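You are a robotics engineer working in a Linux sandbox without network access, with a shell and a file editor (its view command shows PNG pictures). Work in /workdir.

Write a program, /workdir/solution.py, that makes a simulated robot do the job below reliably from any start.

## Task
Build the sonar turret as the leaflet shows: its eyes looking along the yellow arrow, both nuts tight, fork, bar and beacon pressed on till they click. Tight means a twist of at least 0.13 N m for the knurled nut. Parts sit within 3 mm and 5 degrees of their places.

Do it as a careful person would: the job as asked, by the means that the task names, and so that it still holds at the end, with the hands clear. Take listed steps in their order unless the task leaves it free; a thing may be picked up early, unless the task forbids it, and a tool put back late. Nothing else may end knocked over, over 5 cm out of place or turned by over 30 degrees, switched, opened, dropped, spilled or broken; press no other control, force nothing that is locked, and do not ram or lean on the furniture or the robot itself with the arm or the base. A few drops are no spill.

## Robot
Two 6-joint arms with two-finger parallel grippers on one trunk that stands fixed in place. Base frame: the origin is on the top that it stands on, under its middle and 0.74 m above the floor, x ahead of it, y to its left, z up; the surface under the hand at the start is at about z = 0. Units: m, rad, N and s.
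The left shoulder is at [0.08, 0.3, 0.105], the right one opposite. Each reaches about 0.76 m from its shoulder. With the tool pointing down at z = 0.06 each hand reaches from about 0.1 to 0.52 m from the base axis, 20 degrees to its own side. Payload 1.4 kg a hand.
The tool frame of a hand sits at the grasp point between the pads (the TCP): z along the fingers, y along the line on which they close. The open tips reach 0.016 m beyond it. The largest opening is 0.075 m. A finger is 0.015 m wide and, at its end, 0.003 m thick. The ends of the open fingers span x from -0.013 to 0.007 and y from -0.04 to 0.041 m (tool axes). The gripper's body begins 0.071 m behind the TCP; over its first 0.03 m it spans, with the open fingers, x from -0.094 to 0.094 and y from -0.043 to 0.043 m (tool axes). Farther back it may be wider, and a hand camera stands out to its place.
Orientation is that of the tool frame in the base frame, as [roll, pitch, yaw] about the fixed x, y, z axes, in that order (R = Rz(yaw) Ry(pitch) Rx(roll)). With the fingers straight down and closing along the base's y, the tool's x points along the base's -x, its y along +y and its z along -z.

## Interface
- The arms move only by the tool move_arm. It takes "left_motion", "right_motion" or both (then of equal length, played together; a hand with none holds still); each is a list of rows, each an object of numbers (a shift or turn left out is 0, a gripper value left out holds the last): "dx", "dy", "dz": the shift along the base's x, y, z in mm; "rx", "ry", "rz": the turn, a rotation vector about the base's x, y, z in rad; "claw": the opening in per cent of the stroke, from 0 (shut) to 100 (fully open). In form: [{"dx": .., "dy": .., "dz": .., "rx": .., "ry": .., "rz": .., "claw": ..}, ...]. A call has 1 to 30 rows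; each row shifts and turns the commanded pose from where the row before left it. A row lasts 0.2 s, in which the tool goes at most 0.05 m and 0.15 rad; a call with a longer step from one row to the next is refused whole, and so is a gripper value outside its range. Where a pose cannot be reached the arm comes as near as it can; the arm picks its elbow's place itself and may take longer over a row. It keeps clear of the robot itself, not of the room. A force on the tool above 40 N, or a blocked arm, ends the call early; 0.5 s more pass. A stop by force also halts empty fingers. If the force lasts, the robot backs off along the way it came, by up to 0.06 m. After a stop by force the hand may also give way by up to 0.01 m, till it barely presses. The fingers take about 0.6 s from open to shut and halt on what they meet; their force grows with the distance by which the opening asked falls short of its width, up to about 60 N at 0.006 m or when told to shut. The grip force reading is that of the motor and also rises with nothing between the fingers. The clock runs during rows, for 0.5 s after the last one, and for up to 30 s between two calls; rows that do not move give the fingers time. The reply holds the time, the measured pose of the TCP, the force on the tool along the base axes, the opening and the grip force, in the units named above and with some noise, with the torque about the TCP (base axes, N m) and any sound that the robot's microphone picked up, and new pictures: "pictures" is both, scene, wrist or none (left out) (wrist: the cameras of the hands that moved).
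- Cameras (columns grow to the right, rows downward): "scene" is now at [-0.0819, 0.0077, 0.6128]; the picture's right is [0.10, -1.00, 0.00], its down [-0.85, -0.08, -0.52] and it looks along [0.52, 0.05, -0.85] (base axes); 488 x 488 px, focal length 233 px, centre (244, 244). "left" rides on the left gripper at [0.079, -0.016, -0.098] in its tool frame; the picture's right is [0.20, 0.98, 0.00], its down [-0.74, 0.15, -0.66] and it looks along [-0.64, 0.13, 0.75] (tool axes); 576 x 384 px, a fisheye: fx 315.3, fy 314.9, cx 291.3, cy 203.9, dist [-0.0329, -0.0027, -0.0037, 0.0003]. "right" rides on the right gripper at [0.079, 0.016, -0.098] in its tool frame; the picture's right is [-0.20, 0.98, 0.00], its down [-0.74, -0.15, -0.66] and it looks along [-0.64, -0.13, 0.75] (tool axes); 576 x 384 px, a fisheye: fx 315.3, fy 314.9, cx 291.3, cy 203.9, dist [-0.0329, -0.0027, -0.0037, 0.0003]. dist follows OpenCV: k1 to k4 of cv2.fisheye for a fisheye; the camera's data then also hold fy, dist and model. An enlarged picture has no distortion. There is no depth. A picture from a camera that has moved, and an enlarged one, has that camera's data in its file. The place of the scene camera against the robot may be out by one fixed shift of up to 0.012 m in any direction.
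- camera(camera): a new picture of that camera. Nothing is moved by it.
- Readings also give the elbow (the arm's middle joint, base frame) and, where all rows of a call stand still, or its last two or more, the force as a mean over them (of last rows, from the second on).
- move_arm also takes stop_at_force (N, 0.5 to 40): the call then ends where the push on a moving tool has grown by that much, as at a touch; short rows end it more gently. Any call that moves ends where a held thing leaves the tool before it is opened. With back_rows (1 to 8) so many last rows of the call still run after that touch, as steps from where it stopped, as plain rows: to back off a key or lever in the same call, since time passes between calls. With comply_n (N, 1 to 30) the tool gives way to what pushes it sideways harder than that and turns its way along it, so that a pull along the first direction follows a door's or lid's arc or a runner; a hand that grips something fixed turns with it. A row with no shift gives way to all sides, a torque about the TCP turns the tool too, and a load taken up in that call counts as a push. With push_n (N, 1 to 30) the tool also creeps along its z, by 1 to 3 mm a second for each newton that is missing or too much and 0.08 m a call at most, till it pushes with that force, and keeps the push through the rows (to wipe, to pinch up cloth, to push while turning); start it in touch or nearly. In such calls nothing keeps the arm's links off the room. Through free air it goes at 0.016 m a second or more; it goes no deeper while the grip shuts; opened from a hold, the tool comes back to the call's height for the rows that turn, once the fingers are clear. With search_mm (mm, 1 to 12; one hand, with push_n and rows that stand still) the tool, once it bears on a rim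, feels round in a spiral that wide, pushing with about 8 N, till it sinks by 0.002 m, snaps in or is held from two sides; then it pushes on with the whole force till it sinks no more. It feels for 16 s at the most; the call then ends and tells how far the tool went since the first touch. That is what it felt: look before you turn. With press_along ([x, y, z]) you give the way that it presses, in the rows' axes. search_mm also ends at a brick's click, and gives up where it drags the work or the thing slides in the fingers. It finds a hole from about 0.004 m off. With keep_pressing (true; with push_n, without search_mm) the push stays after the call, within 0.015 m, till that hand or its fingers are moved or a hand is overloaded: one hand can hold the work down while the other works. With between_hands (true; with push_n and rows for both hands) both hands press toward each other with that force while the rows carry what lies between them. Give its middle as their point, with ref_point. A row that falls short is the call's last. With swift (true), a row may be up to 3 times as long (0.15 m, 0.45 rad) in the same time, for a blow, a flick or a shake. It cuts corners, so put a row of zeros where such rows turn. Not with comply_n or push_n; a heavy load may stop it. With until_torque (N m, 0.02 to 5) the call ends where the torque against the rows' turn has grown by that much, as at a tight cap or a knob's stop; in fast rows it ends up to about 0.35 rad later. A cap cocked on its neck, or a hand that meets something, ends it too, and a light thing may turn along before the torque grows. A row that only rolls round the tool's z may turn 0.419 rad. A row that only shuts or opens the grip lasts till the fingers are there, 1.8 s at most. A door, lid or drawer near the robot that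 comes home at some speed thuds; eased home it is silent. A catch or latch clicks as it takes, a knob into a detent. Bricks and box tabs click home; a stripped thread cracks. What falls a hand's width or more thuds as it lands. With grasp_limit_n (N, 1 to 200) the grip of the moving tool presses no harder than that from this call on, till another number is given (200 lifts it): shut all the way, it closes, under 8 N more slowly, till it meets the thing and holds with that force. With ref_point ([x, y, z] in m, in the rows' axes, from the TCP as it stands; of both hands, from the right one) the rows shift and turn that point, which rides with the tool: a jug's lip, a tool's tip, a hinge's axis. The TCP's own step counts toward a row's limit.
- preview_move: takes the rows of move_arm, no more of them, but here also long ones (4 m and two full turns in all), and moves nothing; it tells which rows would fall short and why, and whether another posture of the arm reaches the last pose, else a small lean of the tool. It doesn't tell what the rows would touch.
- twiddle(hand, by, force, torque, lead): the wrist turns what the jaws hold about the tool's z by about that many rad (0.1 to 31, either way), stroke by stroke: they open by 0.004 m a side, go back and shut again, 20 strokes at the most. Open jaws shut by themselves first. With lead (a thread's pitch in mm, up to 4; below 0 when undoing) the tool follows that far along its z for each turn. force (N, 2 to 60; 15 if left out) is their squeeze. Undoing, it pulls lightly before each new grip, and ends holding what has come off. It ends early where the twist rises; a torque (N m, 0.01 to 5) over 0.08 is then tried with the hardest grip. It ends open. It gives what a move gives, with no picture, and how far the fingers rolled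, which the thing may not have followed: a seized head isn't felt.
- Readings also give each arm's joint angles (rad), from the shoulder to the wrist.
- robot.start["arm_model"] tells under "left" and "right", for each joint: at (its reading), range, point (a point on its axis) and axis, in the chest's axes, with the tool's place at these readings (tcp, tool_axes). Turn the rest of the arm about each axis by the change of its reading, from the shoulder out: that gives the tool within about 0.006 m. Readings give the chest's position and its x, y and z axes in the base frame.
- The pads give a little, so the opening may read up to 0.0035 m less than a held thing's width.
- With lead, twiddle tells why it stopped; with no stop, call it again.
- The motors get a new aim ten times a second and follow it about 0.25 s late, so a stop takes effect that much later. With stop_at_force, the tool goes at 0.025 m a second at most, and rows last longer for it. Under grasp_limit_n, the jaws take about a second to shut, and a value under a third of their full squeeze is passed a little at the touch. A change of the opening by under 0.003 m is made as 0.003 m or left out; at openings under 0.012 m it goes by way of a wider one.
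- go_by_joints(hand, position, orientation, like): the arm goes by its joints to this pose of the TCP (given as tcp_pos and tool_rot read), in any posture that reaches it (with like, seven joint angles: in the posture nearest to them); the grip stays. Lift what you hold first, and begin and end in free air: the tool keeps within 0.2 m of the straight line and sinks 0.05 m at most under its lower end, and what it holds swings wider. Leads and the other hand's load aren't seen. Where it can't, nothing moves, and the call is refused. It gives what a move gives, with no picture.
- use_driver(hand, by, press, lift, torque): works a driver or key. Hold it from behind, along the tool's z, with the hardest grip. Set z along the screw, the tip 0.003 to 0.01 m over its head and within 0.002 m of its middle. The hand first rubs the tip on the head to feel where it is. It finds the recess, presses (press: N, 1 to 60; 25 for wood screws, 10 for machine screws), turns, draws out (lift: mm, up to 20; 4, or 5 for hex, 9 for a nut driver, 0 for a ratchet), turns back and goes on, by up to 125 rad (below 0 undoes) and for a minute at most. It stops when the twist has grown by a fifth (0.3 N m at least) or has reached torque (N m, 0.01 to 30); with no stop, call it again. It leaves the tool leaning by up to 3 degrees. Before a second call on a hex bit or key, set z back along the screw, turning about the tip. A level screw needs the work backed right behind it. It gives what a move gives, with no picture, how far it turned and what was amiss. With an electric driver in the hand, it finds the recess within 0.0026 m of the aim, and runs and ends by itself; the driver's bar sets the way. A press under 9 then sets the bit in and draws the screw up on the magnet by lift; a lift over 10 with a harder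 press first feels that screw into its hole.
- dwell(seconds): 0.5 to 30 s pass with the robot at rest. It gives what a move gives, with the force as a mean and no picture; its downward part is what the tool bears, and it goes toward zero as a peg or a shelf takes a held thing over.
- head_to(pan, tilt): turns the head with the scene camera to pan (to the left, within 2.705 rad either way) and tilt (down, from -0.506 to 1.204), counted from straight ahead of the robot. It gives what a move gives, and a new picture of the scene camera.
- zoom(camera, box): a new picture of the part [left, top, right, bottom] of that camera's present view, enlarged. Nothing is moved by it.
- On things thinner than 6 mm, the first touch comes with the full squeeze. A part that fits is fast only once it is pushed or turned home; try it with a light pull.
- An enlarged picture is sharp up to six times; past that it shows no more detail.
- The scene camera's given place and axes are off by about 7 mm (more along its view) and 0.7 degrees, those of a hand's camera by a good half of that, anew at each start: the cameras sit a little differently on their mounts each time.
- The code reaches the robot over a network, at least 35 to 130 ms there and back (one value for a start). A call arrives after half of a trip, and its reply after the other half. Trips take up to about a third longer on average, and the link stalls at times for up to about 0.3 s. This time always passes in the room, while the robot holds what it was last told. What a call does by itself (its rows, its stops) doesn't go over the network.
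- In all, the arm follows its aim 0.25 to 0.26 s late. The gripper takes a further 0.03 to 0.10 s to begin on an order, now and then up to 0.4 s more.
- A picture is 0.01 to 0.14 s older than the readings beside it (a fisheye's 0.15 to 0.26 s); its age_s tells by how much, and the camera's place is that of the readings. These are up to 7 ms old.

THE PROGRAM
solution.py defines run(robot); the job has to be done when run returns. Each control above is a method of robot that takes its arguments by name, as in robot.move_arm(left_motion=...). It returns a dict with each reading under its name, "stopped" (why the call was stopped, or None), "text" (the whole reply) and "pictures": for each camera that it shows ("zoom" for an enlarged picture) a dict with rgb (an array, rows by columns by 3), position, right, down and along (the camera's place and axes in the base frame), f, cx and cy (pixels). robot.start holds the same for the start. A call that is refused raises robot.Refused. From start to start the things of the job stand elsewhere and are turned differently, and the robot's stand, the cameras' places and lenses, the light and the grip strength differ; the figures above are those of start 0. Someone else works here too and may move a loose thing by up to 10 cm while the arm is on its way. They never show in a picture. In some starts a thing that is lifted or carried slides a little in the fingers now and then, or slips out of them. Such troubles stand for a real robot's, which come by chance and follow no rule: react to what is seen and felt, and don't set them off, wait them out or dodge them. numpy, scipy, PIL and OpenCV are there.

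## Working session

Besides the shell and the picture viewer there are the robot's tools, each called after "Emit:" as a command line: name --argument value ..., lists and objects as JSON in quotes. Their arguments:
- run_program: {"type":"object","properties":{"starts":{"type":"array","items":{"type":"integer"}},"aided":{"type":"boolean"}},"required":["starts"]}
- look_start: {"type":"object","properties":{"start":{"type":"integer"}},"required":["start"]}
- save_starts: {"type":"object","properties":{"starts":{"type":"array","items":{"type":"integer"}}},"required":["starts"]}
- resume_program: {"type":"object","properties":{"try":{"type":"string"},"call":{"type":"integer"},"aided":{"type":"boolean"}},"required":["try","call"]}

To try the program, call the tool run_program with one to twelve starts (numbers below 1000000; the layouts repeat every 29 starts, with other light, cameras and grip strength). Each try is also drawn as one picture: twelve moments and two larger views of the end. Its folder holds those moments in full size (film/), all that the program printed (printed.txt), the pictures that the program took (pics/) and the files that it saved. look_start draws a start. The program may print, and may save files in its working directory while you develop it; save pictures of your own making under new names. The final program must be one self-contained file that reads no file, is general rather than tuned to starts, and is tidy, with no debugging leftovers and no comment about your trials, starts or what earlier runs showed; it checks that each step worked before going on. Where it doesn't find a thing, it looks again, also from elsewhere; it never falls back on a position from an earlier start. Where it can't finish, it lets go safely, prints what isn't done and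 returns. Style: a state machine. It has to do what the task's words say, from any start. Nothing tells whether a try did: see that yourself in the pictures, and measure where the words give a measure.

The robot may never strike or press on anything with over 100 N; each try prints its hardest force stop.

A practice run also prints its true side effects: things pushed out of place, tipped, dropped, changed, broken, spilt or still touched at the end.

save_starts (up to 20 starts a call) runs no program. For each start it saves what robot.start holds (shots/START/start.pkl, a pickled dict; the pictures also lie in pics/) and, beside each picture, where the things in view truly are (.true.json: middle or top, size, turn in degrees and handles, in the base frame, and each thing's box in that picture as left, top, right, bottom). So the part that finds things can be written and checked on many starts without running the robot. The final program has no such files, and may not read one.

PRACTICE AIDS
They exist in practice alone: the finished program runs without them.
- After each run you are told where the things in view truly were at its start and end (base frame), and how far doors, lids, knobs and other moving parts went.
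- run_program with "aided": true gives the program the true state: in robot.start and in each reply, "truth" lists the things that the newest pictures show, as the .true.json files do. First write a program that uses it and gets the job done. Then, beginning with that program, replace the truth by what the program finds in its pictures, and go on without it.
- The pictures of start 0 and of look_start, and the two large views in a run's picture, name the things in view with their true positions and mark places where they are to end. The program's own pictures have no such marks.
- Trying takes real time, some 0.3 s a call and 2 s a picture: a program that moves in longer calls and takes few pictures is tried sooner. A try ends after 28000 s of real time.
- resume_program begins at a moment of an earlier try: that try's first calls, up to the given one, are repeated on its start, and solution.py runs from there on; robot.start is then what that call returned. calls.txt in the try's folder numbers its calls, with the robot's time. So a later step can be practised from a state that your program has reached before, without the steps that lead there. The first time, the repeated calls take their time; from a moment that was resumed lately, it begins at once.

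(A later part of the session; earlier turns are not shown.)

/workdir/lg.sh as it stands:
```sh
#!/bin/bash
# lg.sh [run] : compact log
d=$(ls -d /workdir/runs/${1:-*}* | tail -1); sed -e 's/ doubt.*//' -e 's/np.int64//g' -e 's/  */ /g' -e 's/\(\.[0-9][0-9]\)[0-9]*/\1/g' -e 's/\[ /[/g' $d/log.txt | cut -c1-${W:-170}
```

```bash
cd /workdir; ls runs | tail -8; wc -l dev/p*.py
```

```text
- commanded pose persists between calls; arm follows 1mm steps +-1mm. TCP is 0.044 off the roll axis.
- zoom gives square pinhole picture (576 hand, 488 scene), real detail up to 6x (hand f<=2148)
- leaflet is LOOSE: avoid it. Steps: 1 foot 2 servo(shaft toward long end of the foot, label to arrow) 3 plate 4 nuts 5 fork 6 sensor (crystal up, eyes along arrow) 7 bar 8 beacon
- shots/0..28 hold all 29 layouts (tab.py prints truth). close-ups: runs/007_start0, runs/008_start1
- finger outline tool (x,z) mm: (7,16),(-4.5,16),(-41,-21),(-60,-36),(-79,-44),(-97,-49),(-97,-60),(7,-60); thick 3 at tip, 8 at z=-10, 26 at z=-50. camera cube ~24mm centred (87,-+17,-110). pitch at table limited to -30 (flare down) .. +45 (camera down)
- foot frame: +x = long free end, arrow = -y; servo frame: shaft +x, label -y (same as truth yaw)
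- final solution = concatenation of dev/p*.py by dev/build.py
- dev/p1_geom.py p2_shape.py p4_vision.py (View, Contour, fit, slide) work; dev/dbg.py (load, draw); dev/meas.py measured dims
foot {'h': 10.19, 'b': 1.62, 'px': -10.08, 'ax': -0.01, 'aw': 11.23, 'ay0': 23.96, 'ay1': 39.03, 'sx': 60.24, 'sy': 0.18, 's0': 1.31, 's1': 8.85, 'ox': 23.67, 'oy': 13.6, 'ix': 20.83, 'iy': 10.72, 'ph': 32.12, 'pd': 40.16, 'pr': 5.99, 'pz': 41.0, 'sr': 2.5, 'c': 1.0, 'top': 56.24, 'cw': 0.98} [0.77, 0.85, 0.79, 0.79]
servo {'h': 36.67, 'b': 1.38, 'lx': 15.01, 'l0': 6.76, 'l1': 18.76, 'hx': 23.98, 'hy': 4.99, 'hr': 2.04, 'fx': 27.0, 'fy': 9.45, 'f0': 26.32, 'f1': 28.71, 'sx': 9.98, 'br': 6.9, 'bh': 38.98, 'sr': 2.96, 'c': 0.88, 'top': 46.14} [0.9, 0.84, 0.89, 0.87]
plate {'oy': 17.81, 'ix': 20.89, 'iy': 10.74, 'h': 4.1, 'hx': 40.14, 'hr': 3.17} [0.95, 0.65, 0.41, 0.66]
nut {'h': 7.88, 'r2': 9.47, 'hr': 2.84} [0.67, 0.64, 0.66, 0.63]
bar {'y': 8.06, 'h': 8.0, 'b': 0.64, 'hx': 26.31, 'hr': 2.34, 'bx': 7.52, 'by': 7.49, 'top': 16.12, 's': 4.24, 's2': 3.27} [0.91, 0.88, 0.61]
beacon {'pr': 3.03, 'c': 0.69, 'z0': 5.59, 'z1': 11.62, 'r0': 8.49, 'r1': 8.25, 'z2': 23.85, 'r2': 6.53, 'z3': 28.26, 'r3': 2.85, 'z4': 30.42, 'top': 30.85} [0.9, 0.91, 0.9]
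fork {'hr': 7.01, 'hc': 0.36, 'z0': 9.68, 'z1': 13.79, 'br': 3.18, 'by': 7.84, 'b': 0.93, 'x0': 20.47, 'x1': 23.67, 'x2': 28.94, 'uy': 5.89, 'z2': 41.8, 'px': 26.17, 'pr': 1.96, 'c': 0.91, 'top': 47.34, 'sl': 1.03} [0.86, 0.37, 0.55, 0.77, 0.82, 0.76]
sensor {'t': 0.73, 'h': 27.09, 'kx': 10.96, 'ky': 2.56, 'k0': 8.36, 'k1': 17.14, 'qx': 4.99, 'qy': 2.68, 'q0': 21.29, 'q1': 24.33, 'cx': 11.42, 'cz': 13.02, 'cr': 7.96, 'cl': 12.67, 'mr': 6.59} [0.87, 0.91, 0.62, 0.67, 0.91, 0.9, 0.87, 0.7, 0.79]
065_start144
065_start152
065_start65
065_start72
066_start110
066_start123
066_start152
066_start65
    94 dev/p1_geom.py
   125 dev/p2_shape.py
    92 dev/p3_parts.py
   209 dev/p4_vision.py
    55 dev/p5_kin.py
   232 dev/p6_find.py
   105 dev/p7_belief.py
   246 dev/p8_robot.py
   365 dev/p9_plan.py
   291 dev/pa_bench.py
   269 dev/pb_hands.py
   340 dev/pc_job.py
     9 dev/plot.py
  2432 total
```

```bash
cd /workdir; cat dev/pc_job.py
```

```text
from pb_hands import *


# ---------------------------------------------------------------- where the turret is built

SOLES = grid((-58, 58), (-30, 30), (0,)) * MM


def site_costs(bench, terrain, sites):
    """How awkward it is to build the turret with its foot at each of a stack of level poses."""
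    back, base = np.array([inv(site) for site in sites]), apply(bench.stand.pose, bench.left.base)
    costs = (norm((sites[:, :3, 3] - base)[:, :2]) - 0.27) ** 2 / 0.06 ** 2
    costs += (np.maximum(apply(inv(bench.board), sites[:, :3, 3])[:, 1] + 0.01, 0) / 0.04) ** 2
    from_tall = MM * cv2.distanceTransform((terrain.heights < 0.09).astype(np.uint8), cv2.DIST_L2, 5)
    costs += 20 * shortfall(from_tall[tuple(terrain.cells(sites[:, :3, 3]).T)], 0.19) ** 2
    for part in bench.parts[1:]:
        if part.known:
            points = apply(back, apply(part.pose, part.shape.vertices[::5]))[..., :2]
            gap = norm(np.maximum(np.abs(points) - bench.foot.shape.high[:2], 0)).min(1)
            costs += 3 * shortfall(gap, 0.045) ** 2 + shortfall(norm(points).min(1), 0.13) ** 2
    return costs


def free_sites(bench, terrain):
    """Poses in which the foot would stand level and free."""
    base = apply(bench.stand.pose, bench.left.base) * (1, 1, 0)
    sites = np.array([pose(rot(yaw * DEG * Z), base + rot(bearing * DEG * Z) @ X * reach * MM) for reach, bearing, yaw
                      in grid(range(215, 330, 12), np.arange(-90, 50, 2.5), range(0, 180, 15))])
    cells = terrain.cells(apply(sites, grid(np.linspace(-68, 68, 15), np.linspace(-40, 40, 9), (0,)) * MM))
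    highest, lowest = (t.heights[cells[..., 0], cells[..., 1]] for t in (terrain.widened(9), terrain))
    free = (highest.max(1) - lowest.min(1) < MM) & (highest.max(1) < BOARD_TOP + MM)
    sites[:, 2, 3] = lowest.min(1) - bench.foot.shape.low[2]
    return sites[free & terrain.usable[cells[..., 0], cells[..., 1]].all(1)]


# ---------------------------------------------------------------- the state machine

MOST_MISHAPS, MOST_PICKS = 8, 24
ASIDE = ((0, 0), (0.05, 0), (0.03, 0.07), (0.03, -0.07), (-0.07, 0))


class Job(Hands):
    """Each state is a method that does one step and gives the next state, or None at the end."""

    def __init__(self, robot):
        super().__init__(robot)
        self.joints = leaflet(*self.parts)
        self.arm, self.calibrated, self.plan, self.errand = self.left, [], None, None
        self.site_tries, self.picks, self.mishaps, self.searched = 0, 0, 0, False

    def run(self):
        state = self.wake
        while state:
            try:
                state = state()
            except Trouble as trouble:
                print(f'{state.__name__}: {trouble}')
                self.mishaps += 1
                if state == self.give_up or self.board is None:
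                    break
                state = self.recover if self.mishaps <= MOST_MISHAPS else self.give_up
        undone = [joint.title for joint in self.joints if not joint.done]
        print('Not done: ' + ', '.join(undone) + '.' if undone else 'The turret is built.')

    @property
    def joint(self):
        return self.errand or next((joint for joint in self.joints if not joint.done), None)

    @property
    def held(self):
        return next((part for part in self.parts if part.parent in self.arms), None)

    def use(self, arm, mark):
        """Changes over to an arm; before its first work it is measured against the mark."""
        if arm is not self.arm:
            self.park(self.arm)
            self.arm = arm
        if arm not in self.calibrated:
            if not self.calibrate(arm, mark):
                mark.lose()
                raise Trouble(f'the {arm.side} hand does not see the {mark.name}')
            self.calibrated.append(arm)

    def cornered(self):
        """Close by the left arm's base, a part is reached with the wrist over the site. So it is brought out,
        and what lies next to it, before the fork makes the turret tall. Gives the joint of the next such part."""
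        pending, base = [joint for joint in self.joints if not joint.done], apply(self.stand.pose, self.left.base)
        distances = [norm((j.part.middle - base)[:2]) if j.part.parent is self.room else np.inf for j in pending]
        if pending and pending[0].part.name == 'fork' and min(distances[1:]) < 0.1:
            return next(joint for joint, distance in zip(pending, distances) if distance < 0.135)

    def wake(self):
        """Takes the arms out of the view and finds the board and the parts."""
        for arm in self.arms:
            arm.follow([DRAWN_BACK, PARKED])
        self.survey(self.aim_head())
        return self.choose

    def choose(self):
        if not self.held:
            self.errand = self.cornered()
        joint = self.joint
        if not joint:
            return self.finish
        if not self.foot.known:
            return self.search
        if not self.calibrated:
            return self.measure
        if self.held:
            return self.put_back if self.held is self.foot else self.deliver
        if joint.part.parent is joint.base or joint.part.known and joint.caught and joint.is_on():
            return self.fasten
        if not joint.part.known or not (self.searched or all(part.known for part in self.parts)):
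            return self.search
        return self.settle if joint is self.joints[0] and self.site_tries < 3 else self.fetch

    def measure(self):
        """Measures the left arm against the foot, and again if the foot was moved meanwhile."""
        before = self.foot.pose
        self.use(self.left, self.foot)
        self.park(self.left)
        view = self.overview()
        if colour_agreement(self.foot.kind, view, before, self.bodies([self.foot])) < 0.6:
            self.foot.lose()
            self.calibrated.clear()
            self.stand.loosen(spreads((25, 25, 0), (0, 0, 1)))
            raise Trouble('the foot was moved')
        return self.choose

    def visit(self, spot, arms):
        """Takes the camera of one of the arms to where it sees the spot. Tells whether it did."""
        space = self.space()
        for arm in arms:
            costs, postures = self.vantages(arm, space, spot, 0.11, ASIDE)
            if len(costs):
                self.park(self.arms[arm is self.left])
                self.arm = arm
                self.travel(arm, space, postures[costs.argmin()])
                return True
        return False

    def search(self):
        """Looks for lost parts from above, then with the hands from near, starting where they were last.
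        If the one that is needed does not turn up, later searches cover the whole desk."""
        sought = self.joint.part if self.foot.known else self.foot
        last = (sought if norm(sought.pose[:3, 3]) else self.foot).middle
        self.park(self.arm)
        self.survey(self.overview())
        lines = [np.linspace(low + 0.03, high - 0.03, round((high - low) / 0.11)) for low, high in self.area]
        spots = apply(self.board, grid(*lines, (0.015,)))
        for spot in sorted([*spots, at(*last[:2], 0.015)], key=lambda spot: norm(spot - last)):
            lost = [part for part in self.parts if not part.parent]
            if not lost or self.searched and sought.known:
                break
            if self.visit(spot, [self.arm] if self.held else self.arms):
                self.look_round(self.arm, lost, spot)
        self.searched = True
        if not sought.known:
            self.area = DESK
            self.mishaps += 2
            raise Trouble(f'the {sought.name} is nowhere to be seen')
        return self.choose

    def settle(self):
        """Moves the foot if it stands askew, too near to other parts or out of easy reach."""
        foot, grips, arm, space = self.foot, GRIPS['foot'], self.left, self.space([self.foot])
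        self.site_tries += 1
        under = space.terrain.heights[tuple(space.terrain.cells(apply(foot.pose, SOLES)).T)]
        askew = foot.pose[2, 2] < np.cos(3 * DEG) or np.ptp(under) > MM
        staying = site_costs(self, space.terrain, foot.pose[None])[0] + 10 * askew
        sites = free_sites(self, space.terrain)
        costs = site_costs(self, space.terrain, sites) if len(sites) else []
        taking, tools = grips.rate(space, arm, foot.pose)
        options = [(staying + taking.min() * 2 - 1.5, None, None)]
        for i, half_turn in itertools.product(np.argsort(costs)[:12], (0, np.pi)):
            site = sites[i] @ turn(half_turn * Z)
            total = costs[i] + taking + grips.table[2] + grips.rate(space, arm, site, GAP / 2)[0]
            options.append((total.min(), np.unravel_index(total.argmin(), total.shape), site))
        _, grip, site = min(options, key=lambda option: option[0])
        if site is None:
            self.site_tries = 3
            return self.choose
        self.use(arm, foot)
        if self.pick(arm, foot, grip, tools[grip]):
            self.look(arm, [foot])
            self.set_down(arm, foot, site @ inv(foot.local), site)
            self.identify(arm, foot)
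        return self.choose

    def pick(self, arm, part, grip, tool):
        """Takes a part with the grip, unless it turns out to lie otherwise. Tells whether it did."""
        grips = GRIPS[part.name]
        width = grips.table[1][grip]
        self.approach(arm, self.space(), tool, opening=width + 2 * GAP)
        if not self.identify(arm, part):
            return False
        costs, tools = grips.rate(self.space([part]), arm, part.pose)
        moved = difference(tools[grip], tool)
        if np.isinf(costs[grip]) or norm(moved[:3]) > 0.02 or norm(moved[3:]) > 20 * DEG:
            return False
        self.take(arm, part, tools[grip], width)
        return True

    def fetch(self):
        """Picks the next part up, so that it gets to its seat with the fewest changes of grip."""
        joint, space = self.joint, self.space([self.joint.part])
        self.picks += 1
        if self.picks > MOST_PICKS:
            print(f'{joint.title} cannot be brought into a fit grip')
            return self.give_up
        placing = joint.grips.rate(space, self.left, joint.place(joint.release), GAP / 2)[0]
        placing = np.zeros_like(placing) if self.errand else placing
        self.plan = Plan(joint.grips, space, {self.left: placing, self.right: placing + np.inf},
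                         joint.part.pose, joint.shunned)
        cost, arm, grip, tool = self.plan.best()
        if np.isinf(cost):
            return self.dislodge
        self.use(arm, joint.part)
        joint.shunned.append((arm, tool))
        if self.pick(arm, joint.part, grip, tool):
            joint.shunned.clear()
            self.boldness = 0
        else:
            joint.shunned.pop()
        return self.choose

    def dislodge(self):
        """Looks from near at a part that no hand can take, and shoves it to where one can.
        Where no shove would do, it is tried with less room to spare."""
        part = self.joint.part
        if not part.examined and self.visit(part.middle, self.arms):
            self.identify(self.arm, part)
            return self.choose
        T, middle = part.pose, part.middle
        cost, arm, start, end = self.plan.shove(self.space(), T)
        if cost > DETOUR_COST and self.boldness < 4:
            self.boldness += 2
            return self.choose
        if np.isinf(cost):
            part.lose()
            raise Trouble(f'there is no way to take {self.joint.title}')
        self.use(arm, part)
        self.approach(arm, self.space(), start, opening=SHUT)
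        if self.identify(arm, part) and norm(part.middle - middle) < 0.015 and part.kind.turn_from(part.pose, T) < 0.3:
            self.shove(arm, part, *shifted(np.array([start, end]), (part.middle - middle) * (1, 1, 0)))
            self.identify(arm, part)
        return self.choose

    def deliver(self):
        """Carries the held part over its seat, or sets it down to be taken in a better grip."""
        joint, part, arm, space = self.joint, self.held, self.arm, self.space()
        if not (self.look(arm, [part])[0] or self.look_turned(arm, part)) or self.errand:
            return self.put_back
        seats = joint.grips.variants(joint.home)
        costs = space.costs(arm, joint.base.pose @ shifted(seats, joint.release * Z) @ inv(part.local),
                            arm.width, GAP / 2) + (0 if arm is self.left else np.inf)
        if np.isinf(costs.min()) and not self.plan.stops:
            self.plan.add_stops()
        cost, tool, resting = self.plan.set_down(arm, part.local, arm.width)
        if np.isinf(min(cost, costs.min())):
            return self.put_back
        if cost < costs.min():
            self.set_down(arm, part, tool, resting)
            self.identify(arm, part)
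            return self.choose
        joint.seat = seats[costs.argmin()]
        self.approach(arm, space, joint.tool(joint.entry + 0.012), 0.0)
        self.look(arm, joint.marks)
        return self.insert

    def put_back(self):
        part = self.held
        self.put_away(self.arm, part)
        self.identify(self.arm, part)
        return self.choose

    def insert(self):
        joint = self.joint
        self.offer(self.arm, joint)
        joint.seat, joint.caught = joint.home, False
        resting = joint.place(joint.release if joint.fastening else 0.0)
        self.let_go(self.arm, joint.part, joint.base, resting, spreads((1, 1, 2 + joint.release / MM / 3), 2))
        return self.fasten

    def fasten(self):
        """Checks that the part sits in its place, and presses or screws it home."""
        joint, arm = self.joint, self.left
        joint.part.attach(joint.base)
        seen = norm(arm.middle - joint.part.middle) < 0.1 and self.inspect(arm, joint)
        if not (seen and joint.is_on()):
            joint.part.loosen(spreads(2, 3))
            if not (self.visit(joint.part.middle, [arm]) and self.inspect(arm, joint)):
                joint.part.lose()
                raise Trouble(f'{joint.title} did not stay on its seat')
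        if not joint.is_on():
            joint.part.attach(self.room)
            raise Trouble(f'{joint.title} sits askew')
        if joint.fastening == 'screw':
            print(f'{joint.title} withstood {self.screw(arm, joint):.2f} N m')
            joint.part.loosen(spreads((0, 0, 2), 0))
            if not (self.inspect(arm, joint) and joint.within(3 * MM)):
                raise Trouble(f'{joint.title} is not down on the plate')
        elif joint.fastening == 'snap':
            if not joint.caught:
                self.push(arm, joint, (9, 16, 21, 26, 31))
            if not joint.caught:
                raise Trouble(f'{joint.title} did not click')
        elif not joint.within(2 * MM):
            self.push(arm, joint, (4, 8))
            joint.part.loosen(spreads((0, 0, 5), 1))
            if not (self.inspect(arm, joint) and joint.within(2.5 * MM)):
                raise Trouble(f'{joint.title} does not go down')
        axes = np.kron(np.eye(2), joint.base.pose[:3, :3])
        joint.part.put(joint.base, joint.place(), axes @ spreads((0.5, 0.5, 0.3), (0.4, 0.4, 1.5)) @ axes.T)
        self.inspect(arm, joint)
        joint.done, self.picks, self.mishaps = True, 0, 0
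        return self.choose

    def recover(self):
        """Gets the hand clear after a mishap. What it still holds is laid down at every second one."""
        arm, part = self.arm, self.held
        arm.play([{}] * 2)
        if part and arm.width < 8 * MM:
            part.lose()
        if arm.gripping and not self.held:
            arm.open(arm.width + 10 * MM)
        self.rise(arm, self.space(), 0.02)
        return self.put_back if self.held and self.mishaps % 2 == 0 else self.choose

    def give_up(self):
        if self.held:
            self.put_away(self.arm, self.held)
        return self.finish

    def finish(self):
        self.park(self.arm)


def run(robot):
    Job(robot).run()
```

```bash
cd /workdir; W=170 ./lg.sh 066_start152 | grep -v 'see \|twist' | tail -60; cat runs/066_start152/printed.txt | tail
```

```text
[550] == fetch the sensor t=896 cpu=86
[550] plan inf left (0, 0) toolz [0.22 0.97 -0.09] stops 108
[550] == dislodge the sensor t=896 cpu=88
[550] PRINT dislodge: there is no way to take the sensor
[550] == recover the sensor t=896 cpu=89
[552] == search the sensor t=901 cpu=89
[561] find sensor [137. 276. 13.] up[0.04 1. 0.02] yaw -13
[561] find bar [399. 406. 11.] up[0. -0.01 1. ] yaw 89
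[561] find beacon [123. 38. 11.] up[-0.02 0.99 -0.1 ] yaw -155
[561] == fetch the sensor t=905 cpu=90
[561] plan inf left (0, 0) toolz [0.23 0.97 -0.02] stops 108
[561] == dislodge the sensor t=905 cpu=91
[563] identify sensor True [137. 276. 12.] up[0.02 1. 0.09] yaw -13
[563] == fetch the sensor t=911 cpu=92
[563] plan inf left (0, 0) toolz [0.22 0.97 -0.09] stops 108
[563] == dislodge the sensor t=911 cpu=93
[563] PRINT dislodge: there is no way to take the sensor
[563] == recover the sensor t=911 cpu=94
[565] == search the sensor t=916 cpu=94
[574] find sensor [137. 276. 13.] up[0.04 1. 0.02] yaw -13
[574] find bar [399. 406. 11.] up[0. -0.01 1. ] yaw 89
[574] find beacon [123. 38. 11.] up[-0.02 0.99 -0.1 ] yaw -155
[574] == fetch the sensor t=919 cpu=95
[574] plan inf left (0, 0) toolz [0.23 0.97 -0.02] stops 108
[574] == dislodge the sensor t=919 cpu=96
[576] identify sensor True [137. 276. 12.] up[0.02 1. 0.09] yaw -12
[576] == fetch the sensor t=926 cpu=96
[576] plan inf left (0, 0) toolz [0.22 0.97 -0.09] stops 108
[576] == dislodge the sensor t=926 cpu=98
[576] PRINT dislodge: there is no way to take the sensor
[576] == recover the sensor t=926 cpu=99
[578] == search the sensor t=931 cpu=99
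[587] find sensor [137. 276. 13.] up[0.04 1. 0.02] yaw -13
[587] find bar [399. 406. 11.] up[0. -0.01 1. ] yaw 89
[587] find beacon [123. 38. 11.] up[-0.02 0.99 -0.1 ] yaw -155
[587] == fetch the sensor t=934 cpu=100
[587] plan inf left (0, 0) toolz [0.23 0.97 -0.02] stops 108
[587] == dislodge the sensor t=934 cpu=101
[589] identify sensor True [137. 276. 12.] up[0.02 1. 0.08] yaw -12
[589] == fetch the sensor t=940 cpu=101
[589] plan inf left (0, 0) toolz [0.22 0.97 -0.08] stops 108
[589] == dislodge the sensor t=940 cpu=103
[589] PRINT dislodge: there is no way to take the sensor
[589] == recover the sensor t=940 cpu=104
[591] == search the sensor t=945 cpu=104
[600] find sensor [137. 276. 13.] up[0.04 1. 0.02] yaw -13
[600] find bar [399. 406. 11.] up[0. -0.01 1. ] yaw 89
[600] find beacon [123. 38. 11.] up[-0.02 0.99 -0.1 ] yaw -155
[600] == fetch the sensor t=949 cpu=105
[600] plan inf left (0, 0) toolz [0.23 0.97 -0.02] stops 108
[600] == dislodge the sensor t=949 cpu=106
[602] identify sensor True [137. 276. 12.] up[0.02 1. 0.09] yaw -13
[602] == fetch the sensor t=955 cpu=107
[602] plan inf left (0, 0) toolz [0.22 0.97 -0.09] stops 108
[602] == dislodge the sensor t=955 cpu=108
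[602] PRINT dislodge: there is no way to take the sensor
[602] == give_up the sensor t=955 cpu=109
[602] == finish the sensor t=955 cpu=109
[603] PRINT Not done: the sensor, the bar, the beacon.
[603] END 961.8
dislodge: there is no way to take the sensor
dislodge: there is no way to take the sensor
dislodge: there is no way to take the sensor
dislodge: there is no way to take the sensor
dislodge: there is no way to take the sensor
dislodge: there is no way to take the sensor
dislodge: there is no way to take the sensor
dislodge: there is no way to take the sensor
dislodge: there is no way to take the sensor
Not done: the sensor, the bar, the beacon.
```

```bash
cd /workdir; cat dev/p9_plan.py
```

```text
from p8_robot import *


# ---------------------------------------------------------------- free room for an arm

GAP = 6 * MM
HOVER = 35 * MM


def finger_points(zs, spacing):
    """Points of both fingers: x, y from the pad's face, z, the side, and 1 where the finger stands open."""
    points = []
    for z in zs:
        front, back, inner, outer = (np.interp(-z, -FINGER[:, 0], column) for column in FINGER.T[1:])
        for x, s in itertools.product(np.linspace(back, front, int((front - back) / spacing) + 2), SIDES):
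            points += [(x, s * y, z, s, opened) for y, opened in ((inner + 1, 0), (inner, 1), (outer, 1))]
    return np.array(points) * (MM, MM, MM, 1, 1)


def housing_points():
    rack = box((-97, 10), (-45, 45), (-100, -52), 'black')
    motor = lathe(at(-44), [(34, -200), (34, -100)], 'black', sides=10)
    camera = lathe(at(87, 0, -110), [(16.5, -32), (16.5, 32)], 'black', Y, sides=12)
    stick = box((10, 72), (-18, 18), (-125, -95), 'black')
    return np.pad(np.vstack([skin(solid, 16 * MM) for solid in (rack, motor, camera, stick)]), ((0, 0), (0, 2)))


TIPS = finger_points(np.arange(16, -15, -3), 5)
BODY = np.vstack([finger_points((-22, -31, -40, -49), 12), housing_points()])
WRIST = np.vstack([skin(lathe(at(74), [(31, 30), (31, 86)], 'black', sides=8), 22 * MM),
                   grid((30, 50), (-22, 22), (40, 86)) * MM])
GIRTH = 0.04 * np.vstack([circle(Z, 8), 0.7 * (circle(Z, 8) - Z), -Z])

# The robot keeps these balls of the gripper (middle, radius) off its upper arm and off these rods (ends, radius).
BALLS = np.array([(-9, 0, -6, 15), (-34, 0, -72, 52), (-60, 0, -128, 44), (77, 0, -113, 16)]) * MM
RODS = [(at(0, 0, 0), at(0, 0, 0.6), 0.035)]
RODS += [rod for x, y, _ in BASES.values() for rod in (
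    (at(x, y, 0), at(x, y, 0.08), 0.056), (at(x + 0.009, y - 0.093, 0.038), at(x + 0.009, y + 0.093, 0.038), 0.033))]


def from_rod(points, a, b):
    along = np.clip(((points - a) * (b - a)).sum(-1) / ((b - a) ** 2).sum(-1), 0, 1)
    return norm(points - a - along[..., None] * (b - a))


def own_room(arm, q):
    """How far the gripper is from where the robot holds it off itself, for a stack of readings."""
    frames = joint_frames(arm.base, q)
    balls = BALLS[:, :3].copy()
    balls[-1, 1] = arm.camera.local[1, 3]
    balls = apply(frames[-1], balls)
    rods = RODS + [(*frames[1:3, :, None, :3, 3], 0.048)]
    return np.min([from_rod(balls, a, b) - radius - BALLS[:, 3] for a, b, radius in rods], (0, 2))


def gripper_points(T, points, width, gap):
    """The points for a stack of tool poses, with the fingers gap off a thing of the width."""
    spread = points[:, 3] * (np.reshape(width, (-1, 1)) / 2 + points[:, 4] * gap)
    return apply(T, points[:, :3]) + spread[..., None] * T[:, None, :3, 1]


def way_up(T):
    """The direction nearest to upward in which open fingers slip off a thing."""
    return unit(Z - T[..., :3, 1] * T[..., 2:3, 1])


def shortfall(value, wanted):
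    return np.clip(1 - value / wanted, 0, None)


class Space:
    """Judges tool poses and paths by the room that they leave. Costs are infinite where there is none."""

    def __init__(self, terrain):
        self.terrain = terrain
        self.tight = terrain.widened(1)
        self.close = self.tight.widened(3)
        self.near = self.close.widened(4)
        self.wide = self.near.widened(6).widened(6)

    def body_room(self, arm, q, width, gap, load=()):
        """Clearance of the arm and the gripper's body under a small and a large side margin."""
        frames = arm.skeleton(q)
        elbow, wrist, neck = frames[2:5, :, None, :3, 3]
        spine = np.concatenate([elbow + (wrist - elbow) * np.linspace(0.3, 1, 7)[:, None],
                                (wrist + neck) / 2, neck], 1)
        points = [gripper_points(frames[-1], BODY, width, gap), apply(frames[3], WRIST),
                  (spine[:, :, None] + GIRTH).reshape(len(q), -1, 3)]
        points = np.concatenate(points + ([apply(frames[-1], load)] if len(load) else []), 1)
        from_other_arm = norm((points - apply(arm.parent.pose, arm.base * (1, -1, 1)))[..., :2]).min(1) - 0.06
        from_robot = np.minimum(own_room(arm, q), from_other_arm)
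        return [np.minimum(side.clearances(points).min(1), from_robot) for side in (self.near, self.wide)]

    def costs(self, arm, T, width, gap=GAP, headroom=HOVER):
        """Of a stack of poses at which the fingers take or leave a thing. The arm should reach higher by
        the headroom, and must by a little."""
        width, costs = np.broadcast_to(width, len(T)), np.full(len(T), np.inf)
        i = np.flatnonzero((T[:, 2, 2] < -0.2) & (np.abs(T[:, 2, 1]) < 0.7))
        q = arm.posture(T[i])
        reach = np.minimum(leeway(q), leeway(arm.posture(shifted(T[i], 0.015 * Z))))
        for refused in arm.refused:
            reach[np.abs(q - refused).max(1) < 0.12] = 0
        i, q, reach = (a[reach > 0.04] for a in (i, q, reach))
        tips = gripper_points(T[i], TIPS, width[i], gap)
        touch = np.minimum(self.tight.clearances(tips), self.tight.clearances(
            tips + 12 * MM * way_up(T[i])[:, None])).min(1)
        i, q, reach, tips, touch = (a[touch > 0.3 * MM] for a in (i, q, reach, tips, touch))
        if len(i):
            near, wide = self.body_room(arm, q, width[i], gap)
            reach = np.minimum(reach, leeway(arm.posture(shifted(T[i], headroom * Z)))).clip(0)
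            costs[i] = (np.where(near > 2 * MM, 0, np.inf) + 2 * shortfall(reach, 0.3) ** 2 + 3 * (reach < 0.04)
                        + shortfall(touch, 2.5 * MM) + 1.5 * (self.close.clearances(tips).min(1) < 0)
                        + shortfall(near, 10 * MM) + 0.7 * (wide < 0) + 3 * shortfall(own_room(arm, q), 0.02)
                        + 0.4 * q[:, 4] ** 2 + 0.05 * q[:, 5] ** 2 + 0.7 * (1 + T[i, 2, 2]) + 4 * T[i, 2, 1] ** 2)
        return costs

    def hover(self, arm, T, load, least=0.0):
        """The nearest pose over T from which the hand may swing away. load is points in the tool's frame.
        Where a joint's stop bars the straight way up, the tool leans (rad per m) as it rises."""
        aside, options = unit(np.cross(Z, T[:3, 3] - apply(arm.parent.pose, arm.base))), [(-np.inf, T)]
        for lean in (0, -2, 2, -4, 4):
            tools = np.array([nudge(T, rise * np.r_[way_up(T), lean * aside]) for rise in np.arange(least, 0.09, 0.005)])
            q = arm.posture(tools)
            reached = np.logical_and.accumulate(leeway(q) > 0.02)
            if reached.any():
                room = np.minimum(self.body_room(arm, q[reached], arm.width, 0, load)[0], 10 * MM)
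                options.append((room.max() - abs(lean) * MM, tools[room.argmax()]))
        return max(options, key=lambda option: option[0])[1]

    def path(self, arm, goal, load):
        """Postures through which the arm gets to the goal."""
        def lifts(q):
            T = forward(arm.base, q)
            raised = [inverse(arm.base, shifted(T, h * Z)) for h in (0.03, 0.06, 0.1, 0.16)]
            raised += [q - a * np.eye(6)[1] for a in (0.2, 0.45, 0.8)] + [(q + PARKED) / 2]
            return [[]] + [[p] for p in raised if leeway(p) > 0.02]

        def cost(route):
            q = np.vstack([np.linspace(a, b, int(np.abs(b - a).max() / 0.05) + 2)
                           for a, b in zip([arm.q] + route, route)])
            near, wide = self.body_room(arm, q, arm.width, 0, load)
            tips = arm.skeleton(q)[-1, :, :3, 3]
            from_ends = np.minimum(norm(tips - tips[0]), norm(tips - tips[-1]))
            danger = (shortfall(near, np.minimum(0.02, min(near[0], near[-1]) / 2 + from_ends / 4).clip(MM)) * 10
                      + shortfall(wide, 0.03).clip(0, 2) * np.minimum(from_ends / 0.05, 1))
            return 2 * danger.max() + norm(np.diff(tips, axis=0)).sum() + 0.03 * len(route), near.min(), near[[0, -1]]

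        routes = [a + b + [goal] for a in lifts(arm.q) for b in lifts(goal)]
        (_, least, ends), route = min(((cost(route), route) for route in routes), key=lambda pair: pair[0][0])
        if least < min(0, *ends) - 2 * MM:
            raise Trouble(f'no free way for the {arm.side} arm')
        return route


# ---------------------------------------------------------------- ways to hold the parts

PITCH_STEP = 7.5 * DEG
LEANS, LEAN_COSTS = np.arange(-4, 5), np.array([9, 6, 1.4, 0.35, 0, 0.35, 1.4, 6, 9])
REGRIP_COST, HELPER_COST, DETOUR_COST = 4.0, 3.0, 35.0
DOWN = np.diag([-1.0, 1, -1])
SHUT, SHOVE_GAP = 2 * MM, 9 * MM


class Grips:
    """A table of tool poses in a part's frame, with a column for each pitch about the closing line.
    Holds are (closing line, point between the pads, width, how far the tips may pass that point, cost).
    Stands are the ways up on which the part may be set down."""

    def __init__(self, name, holds, stands, force):
        self.kind, self.holds, self.stands, self.force = KINDS[name], holds, unit(stands), force

    def table(self):
        poses, widths, costs = [], [], []
        for axis, point, width, depths, cost in self.holds:
            for depth, y in itertools.product(depths, (axis, -axis)):
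                z = Y if axis is Z else -Z
                start = pose(np.array([np.cross(y, z), y, z]).T, point * MM)
                poses.append([start @ turn(k * PITCH_STEP * Y) @ shift(at(-1.1, 0, depth - 16) * MM)
                              for k in range(48)])
                widths.append([width * MM] * 48)
                costs.append([cost + 0.15 * (depths[0] - depth)] * 48)
        poses, widths, costs = np.array(poses), np.array(widths), np.array(costs)
        for row in range(len(poses)):
            bite = self.bite(poses[row], widths[row, 0])
            costs[row] += np.where(bite > 1.8 * MM, 3 * shortfall(bite, 4.5 * MM), np.inf)
        points = gripper_points(poses.reshape(-1, 4, 4), BODY, widths, GAP)
        for solid in self.kind.shape.solids:
            near = np.argwhere(norm(points - solid.centre) < solid.radius)
            inside = (points[tuple(near.T)] @ solid.planes[:, :3].T + solid.planes[:, 3]).max(1) < 0
            costs.flat[near[inside, 0]] = np.inf
        return poses, widths, costs

    def bite(self, tools, width):
        """How far the part's faces reach in between the pads; nothing where a wider piece is in the way."""
        x, y, z = np.moveaxis((self.kind.shape.skin - tools[:, None, :3, 3]) @ tools[:, :3, :3] / MM, -1, 0)
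        inside = np.min([FINGER[0, 0] - z, FINGER[0, 1] - x, x - np.interp(-z, -FINGER[:, 0], FINGER[:, 2])], 0)
        free = np.where(np.abs(y) > width / MM / 2 + 0.8, inside, -9).max(1) < -1.5
        return MM * free * np.min([np.where(s * y > width / MM / 2 - 0.7, inside, -1).max(1) for s in SIDES], 0)

    def variants(self, T):
        """All poses in which the part looks and works the same as at T."""
        if not self.kind.is_round:
            return T @ np.array(self.kind.alike)
        level = np.arctan2(T[2, 1], T[2, 0]) if abs(T[2, 2]) < 0.9 else 0.0
        return T @ np.array([turn((level + spin) * Z) for spin in np.arange(0, 360, 15) * DEG])

    def rate(self, space, arm, T, gap=GAP):
        """For each grip its cost with the part at T, and the tool's pose."""
        poses, widths, costs = self.table
        tools = self.variants(T)[:, None, None] @ poses
        usable = np.broadcast_to(np.isfinite(costs), tools.shape[:3])
        rated = np.full(usable.shape, np.inf)
        rated[usable] = space.costs(arm, tools[usable], np.broadcast_to(widths, usable.shape)[usable], gap)
        return rated.min(0), np.take_along_axis(tools, rated.argmin(0)[None, ..., None, None], 0)[0]

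    def placings(self, terrain, spots):
        """Poses in which the part may be set down at the spots."""
        shape, found = self.kind.shape, []
        for up, spot in itertools.product(self.stands, spots):
            yaws = 1 if self.kind.is_round and abs(up[2]) > 0.9 else 12
            for yaw in np.arange(yaws) * 30 * DEG:
                R = rot(yaw * Z) @ rot(swing(up, Z))
                found.append(terrain.rest(shape, pose(R, spot - R @ shape.centre)))
        return found


GRIPS = {grips.kind.name: grips for grips in (
    Grips('foot', [(Y, at(0, 0, 25), 27.2, (11, 8), 0)], [Z], 45),
    Grips('servo', [(Y, at(0, 0, 29), 20, (7, 5), 0), (Y, at(0, 0, 17), 20, (7, 4), 0),
                    (X, at(0, 0, 27.5), 54, (6, 4, 2), 0.3), (X, at(0, 0, 14), 40, (6, 3), 0.3),
                    (Z, at(-8, 0, 18.3), 36.6, (6, 3), 0.5)], [Z, Y, -Y], 35),
    Grips('plate', [(Y, at(0, 0, 2), 35.6, (5, 3, 1), 0)], [Z], 35),
    Grips('nut', [(Y, at(0, 0, 8), 19.5, (6, 4, 2, 0, -2), 0), (Y, at(0, 0, 5), 19.5, (3, 1.5), 0.8)], [Z, Y], 30),
    Grips('fork', [(X, at(0, 0, 24), 57.8, (6, 4, 2, 0), 0), (Y, at(0, 0, 11.8), 15.8, (4, 2), 0.5),
                   (Z, at(0, 0, 6.9), 13.8, (4, 2), 1)], [(0, 1, -0.07)], 35),
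    Grips('sensor', [(X, at(0, 0, 21), 46, (4, 2, 0, -1), 0), (X, at(0, -7.5, 13), 38.9, (3, 1), 0),
                     (Z, at(0, 0, 13.5), 27, (4, 2), 0)], [Y, -Y, (0, 0.39, 0.92)], 40),
    Grips('bar', [(Y, at(0, 0, 6), 16, (4, 2), 0), (X, at(0, 0, 4), 62, (2, 0), 0.5),
                  (Z, at(0, 0, 8), 16, (5, 2), 0.5)], [Z, Y], 35),
    Grips('beacon', [(Y, at(0, 0, 16), 17.5, (6, 4, 2), 0)], [(0, 1, -0.05)], 35))}


def free_spots(terrain, radius, arms, count):
    """Level places with room for a thing of the radius, handy for the arms and some way apart."""
    coarse = terrain.widened(2).heights[::4, ::4]
    rough = cv2.morphologyEx(coarse, cv2.MORPH_GRADIENT, np.ones((3, 3))) > MM
    level = ~rough & (coarse < BOARD_TOP + MM) & terrain.usable[::4, ::4]
    room = 4 * MM * cv2.distanceTransform(level.astype(np.uint8), cv2.DIST_L2, 5)
    cells = np.argwhere(room > radius)
    points = np.c_[cells * 4 * MM + terrain.CORNER, coarse[tuple(cells.T)]]
    merits = np.minimum(room[tuple(cells.T)] - radius, 0.05)
    for arm in arms:
        merits -= 8 * (norm(points[:, :2] - apply(arm.parent.pose, arm.base)[:2]) - 0.28) ** 2
    spots = []
    while len(spots) < count and np.isfinite(merits).any():
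        spots.append(points[merits.argmax()])
        merits[norm(points - spots[-1]) < 0.07] = -np.inf
    return spots


def shoving_tools():
    """Poses of the shut hand, upright and leaning, with the lowest bit of its tips just over the origin."""
    leans = np.vstack([ORIGIN] + [angle * DEG * circle(Z, 12) for angle in (15, 30, 42, 52)])
    tools = np.array([pose(rot(lean) @ rot(yaw * DEG * Z) @ DOWN) for lean in leans for yaw in range(0, 360, 30)])
    for tool, tips in zip(tools, gripper_points(tools, TIPS, SHUT, 0)):
        lowest = tips[:, 2].min()
        tool[:3, 3] = -np.r_[tips[tips[:, 2] < lowest + 3 * MM, :2].mean(0), lowest - 1.5 * MM]
    return tools


class Plan:
    """The cheapest chain of picks that brings a part into a grip in which it can be put where it belongs.
    finish holds, for each arm, the cost of ending in each grip."""

    def __init__(self, grips, space, finish, T, shunned=()):
        self.grips, self.space, self.finish, self.onward, self.stops = grips, space, finish, dict(finish), []
        self.first = {arm: grips.rate(space, arm, T) for arm in finish}
        for arm, failed in shunned:
            costs, tools = self.first[arm]
            costs += 3 * ((tools[..., :3, :3] * failed[:3, :3]).sum((-1, -2)) > 1 + 2 * np.cos(20 * DEG))
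        for arm in finish:
            self.first[arm][0][:] += 0 if np.isfinite(finish[arm]).any() else HELPER_COST
        if self.best()[0] > REGRIP_COST + 1:
            self.add_stops()

    def best(self):
        """The cost of the whole chain, and the arm, grip and tool pose of its first pick."""
        options = []
        for arm, (costs, tools) in self.first.items():
            total = costs + self.grips.table[2] + self.onward[arm]
            grip = np.unravel_index(total.argmin(), total.shape)
            options.append((total[grip], arm, grip, tools[grip]))
        return min(options, key=lambda option: option[0])

    def shove(self, crowded, T):
        """For a part at T that cannot be taken: the cost of going on by shoving it, the arm, and the tool's poses
        behind it before and after. crowded is the space with the part in it. A shove that does not make the
        part free to take may still get it to a handier distance from the arms' bases."""
        grips, space, shape = self.grips, self.space, self.grips.kind.shape
        points, middle, tools = apply(T, shape.skin), apply(T, shape.centre), shoving_tools()
        sunk = min(space.terrain.clearances(points).min(), 0) - 2 * MM
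        bases = {arm: apply(arm.parent.pose, arm.base) * (1, 1, 0) for arm in self.first}

        def awkwardness(point):
            distance = min(norm((point - base)[:2]) for base in bases.values())
            return max(0.15 - distance, distance - 0.5, 0) / 0.15

        options = [(np.inf, None, None, None)]
        for heading, arm, swivel in itertools.product(circle(Z, 16), self.first, (0, 1)):
            in_line = np.abs((points - middle) @ np.cross(Z, heading)) < 8 * MM
            tip = middle * (1, 1, 0) - heading * (((middle - points[in_line]) @ heading).max() + SHOVE_GAP)
            floor = -space.close.clearances(tip) * Z
            starts = shifted(tools, tip + floor)
            costs = crowded.costs(arm, starts, SHUT, 0, 0.02) + 3 * (1 - (starts[:, :3, 1] @ heading) ** 2)
            costs += np.inf if floor[2] + 6 * MM > points[in_line, 2].max() else 0
            for way in np.arange(0.015, 0.1, 0.015)[:, None] * heading:
                starts, costs = starts[np.isfinite(costs)], costs[np.isfinite(costs)]
                if not len(costs) or space.terrain.clearances(points + way).min() < sunk:
                    break
                reach = tip + way + heading * SHOVE_GAP / 2
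                ends = shifted(turn(swivel * swing(tip - bases[arm], reach - bases[arm]), tip) @ starts, reach - tip)
                costs = np.maximum(costs, space.costs(arm, ends, SHUT, 0, 0.02))
                there, gain = space.terrain.rest(shape, shifted(T, way)), awkwardness(middle) - awkwardness(middle + way)
                rest = min(DETOUR_COST * (2 - gain) if gain > 0.04 else np.inf,
                           *((grips.rate(space, taker, there)[0] + grips.table[2] + self.onward[taker]).min()
                             for taker in self.first))
                options.append((costs.min() + rest + 5 * norm(way), arm, starts[costs.argmin()], ends[costs.argmin()]))
        return min(options, key=lambda option: option[0])

    def add_stops(self):
        """Allows for setting the part down and taking it anew, up to three times."""
        finish = self.finish
        takers = [arm for arm in finish if np.isfinite(finish[arm]).any()]
        nearest = min(finish, key=lambda arm: self.first[arm][0].min())
        arms = [arm for arm in finish if arm in takers or arm is nearest]
        spots = free_spots(self.space.terrain, self.grips.kind.shape.radius + 0.012, arms, 3)
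        poses = self.grips.placings(self.space.terrain, spots)
        if not poses:
            return
        rated = {arm: np.array([self.grips.rate(self.space, arm, T)[0] for T in poses]) for arm in arms}
        for _ in range(3):
            rest = REGRIP_COST + np.min([(rated[arm] + self.grips.table[2] + self.onward[arm]).min((1, 2))
                                         for arm in arms], 0)
            for arm in arms:
                setting = (rated[arm] + rest[:, None, None]).min(0)
                self.onward[arm] = np.min([finish[arm]] + [np.roll(setting, lean, 1) + cost
                                                           for lean, cost in zip(LEANS, LEAN_COSTS)], 0)
        self.stops = [(cost, T) for cost, T in zip(rest, poses) if np.isfinite(cost)]

    def set_down(self, arm, held, width):
        """For a part whose pose in the tool's frame is held: the cost of going on by way of a stop,
        the tool's pose there, and the pose in which the part will come to rest."""
        options = [(np.inf, None, None)]
        shape = self.grips.kind.shape
        for rest, T in self.stops:
            tools = self.grips.variants(T) @ inv(held)
            tools = tools[np.abs(tools[:, 2, 1]) < 0.2]
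            middle, ground = apply(T, shape.centre), apply(T, shape.vertices)[:, 2].min()
            for lean, cost in zip(LEANS, LEAN_COSTS) if len(tools) else ():
                leaning = np.array([turn(lean * PITCH_STEP * tool[:3, 1], middle) @ tool for tool in tools])
                leaning[:, 2, 3] += ground - apply(leaning @ held, shape.vertices)[..., 2].min(1)
                costs = self.space.costs(arm, leaning, width, GAP / 2)
                options.append((rest + cost + costs.min(), leaning[costs.argmin()], tools[costs.argmin()] @ held))
        return min(options, key=lambda option: option[0])
```

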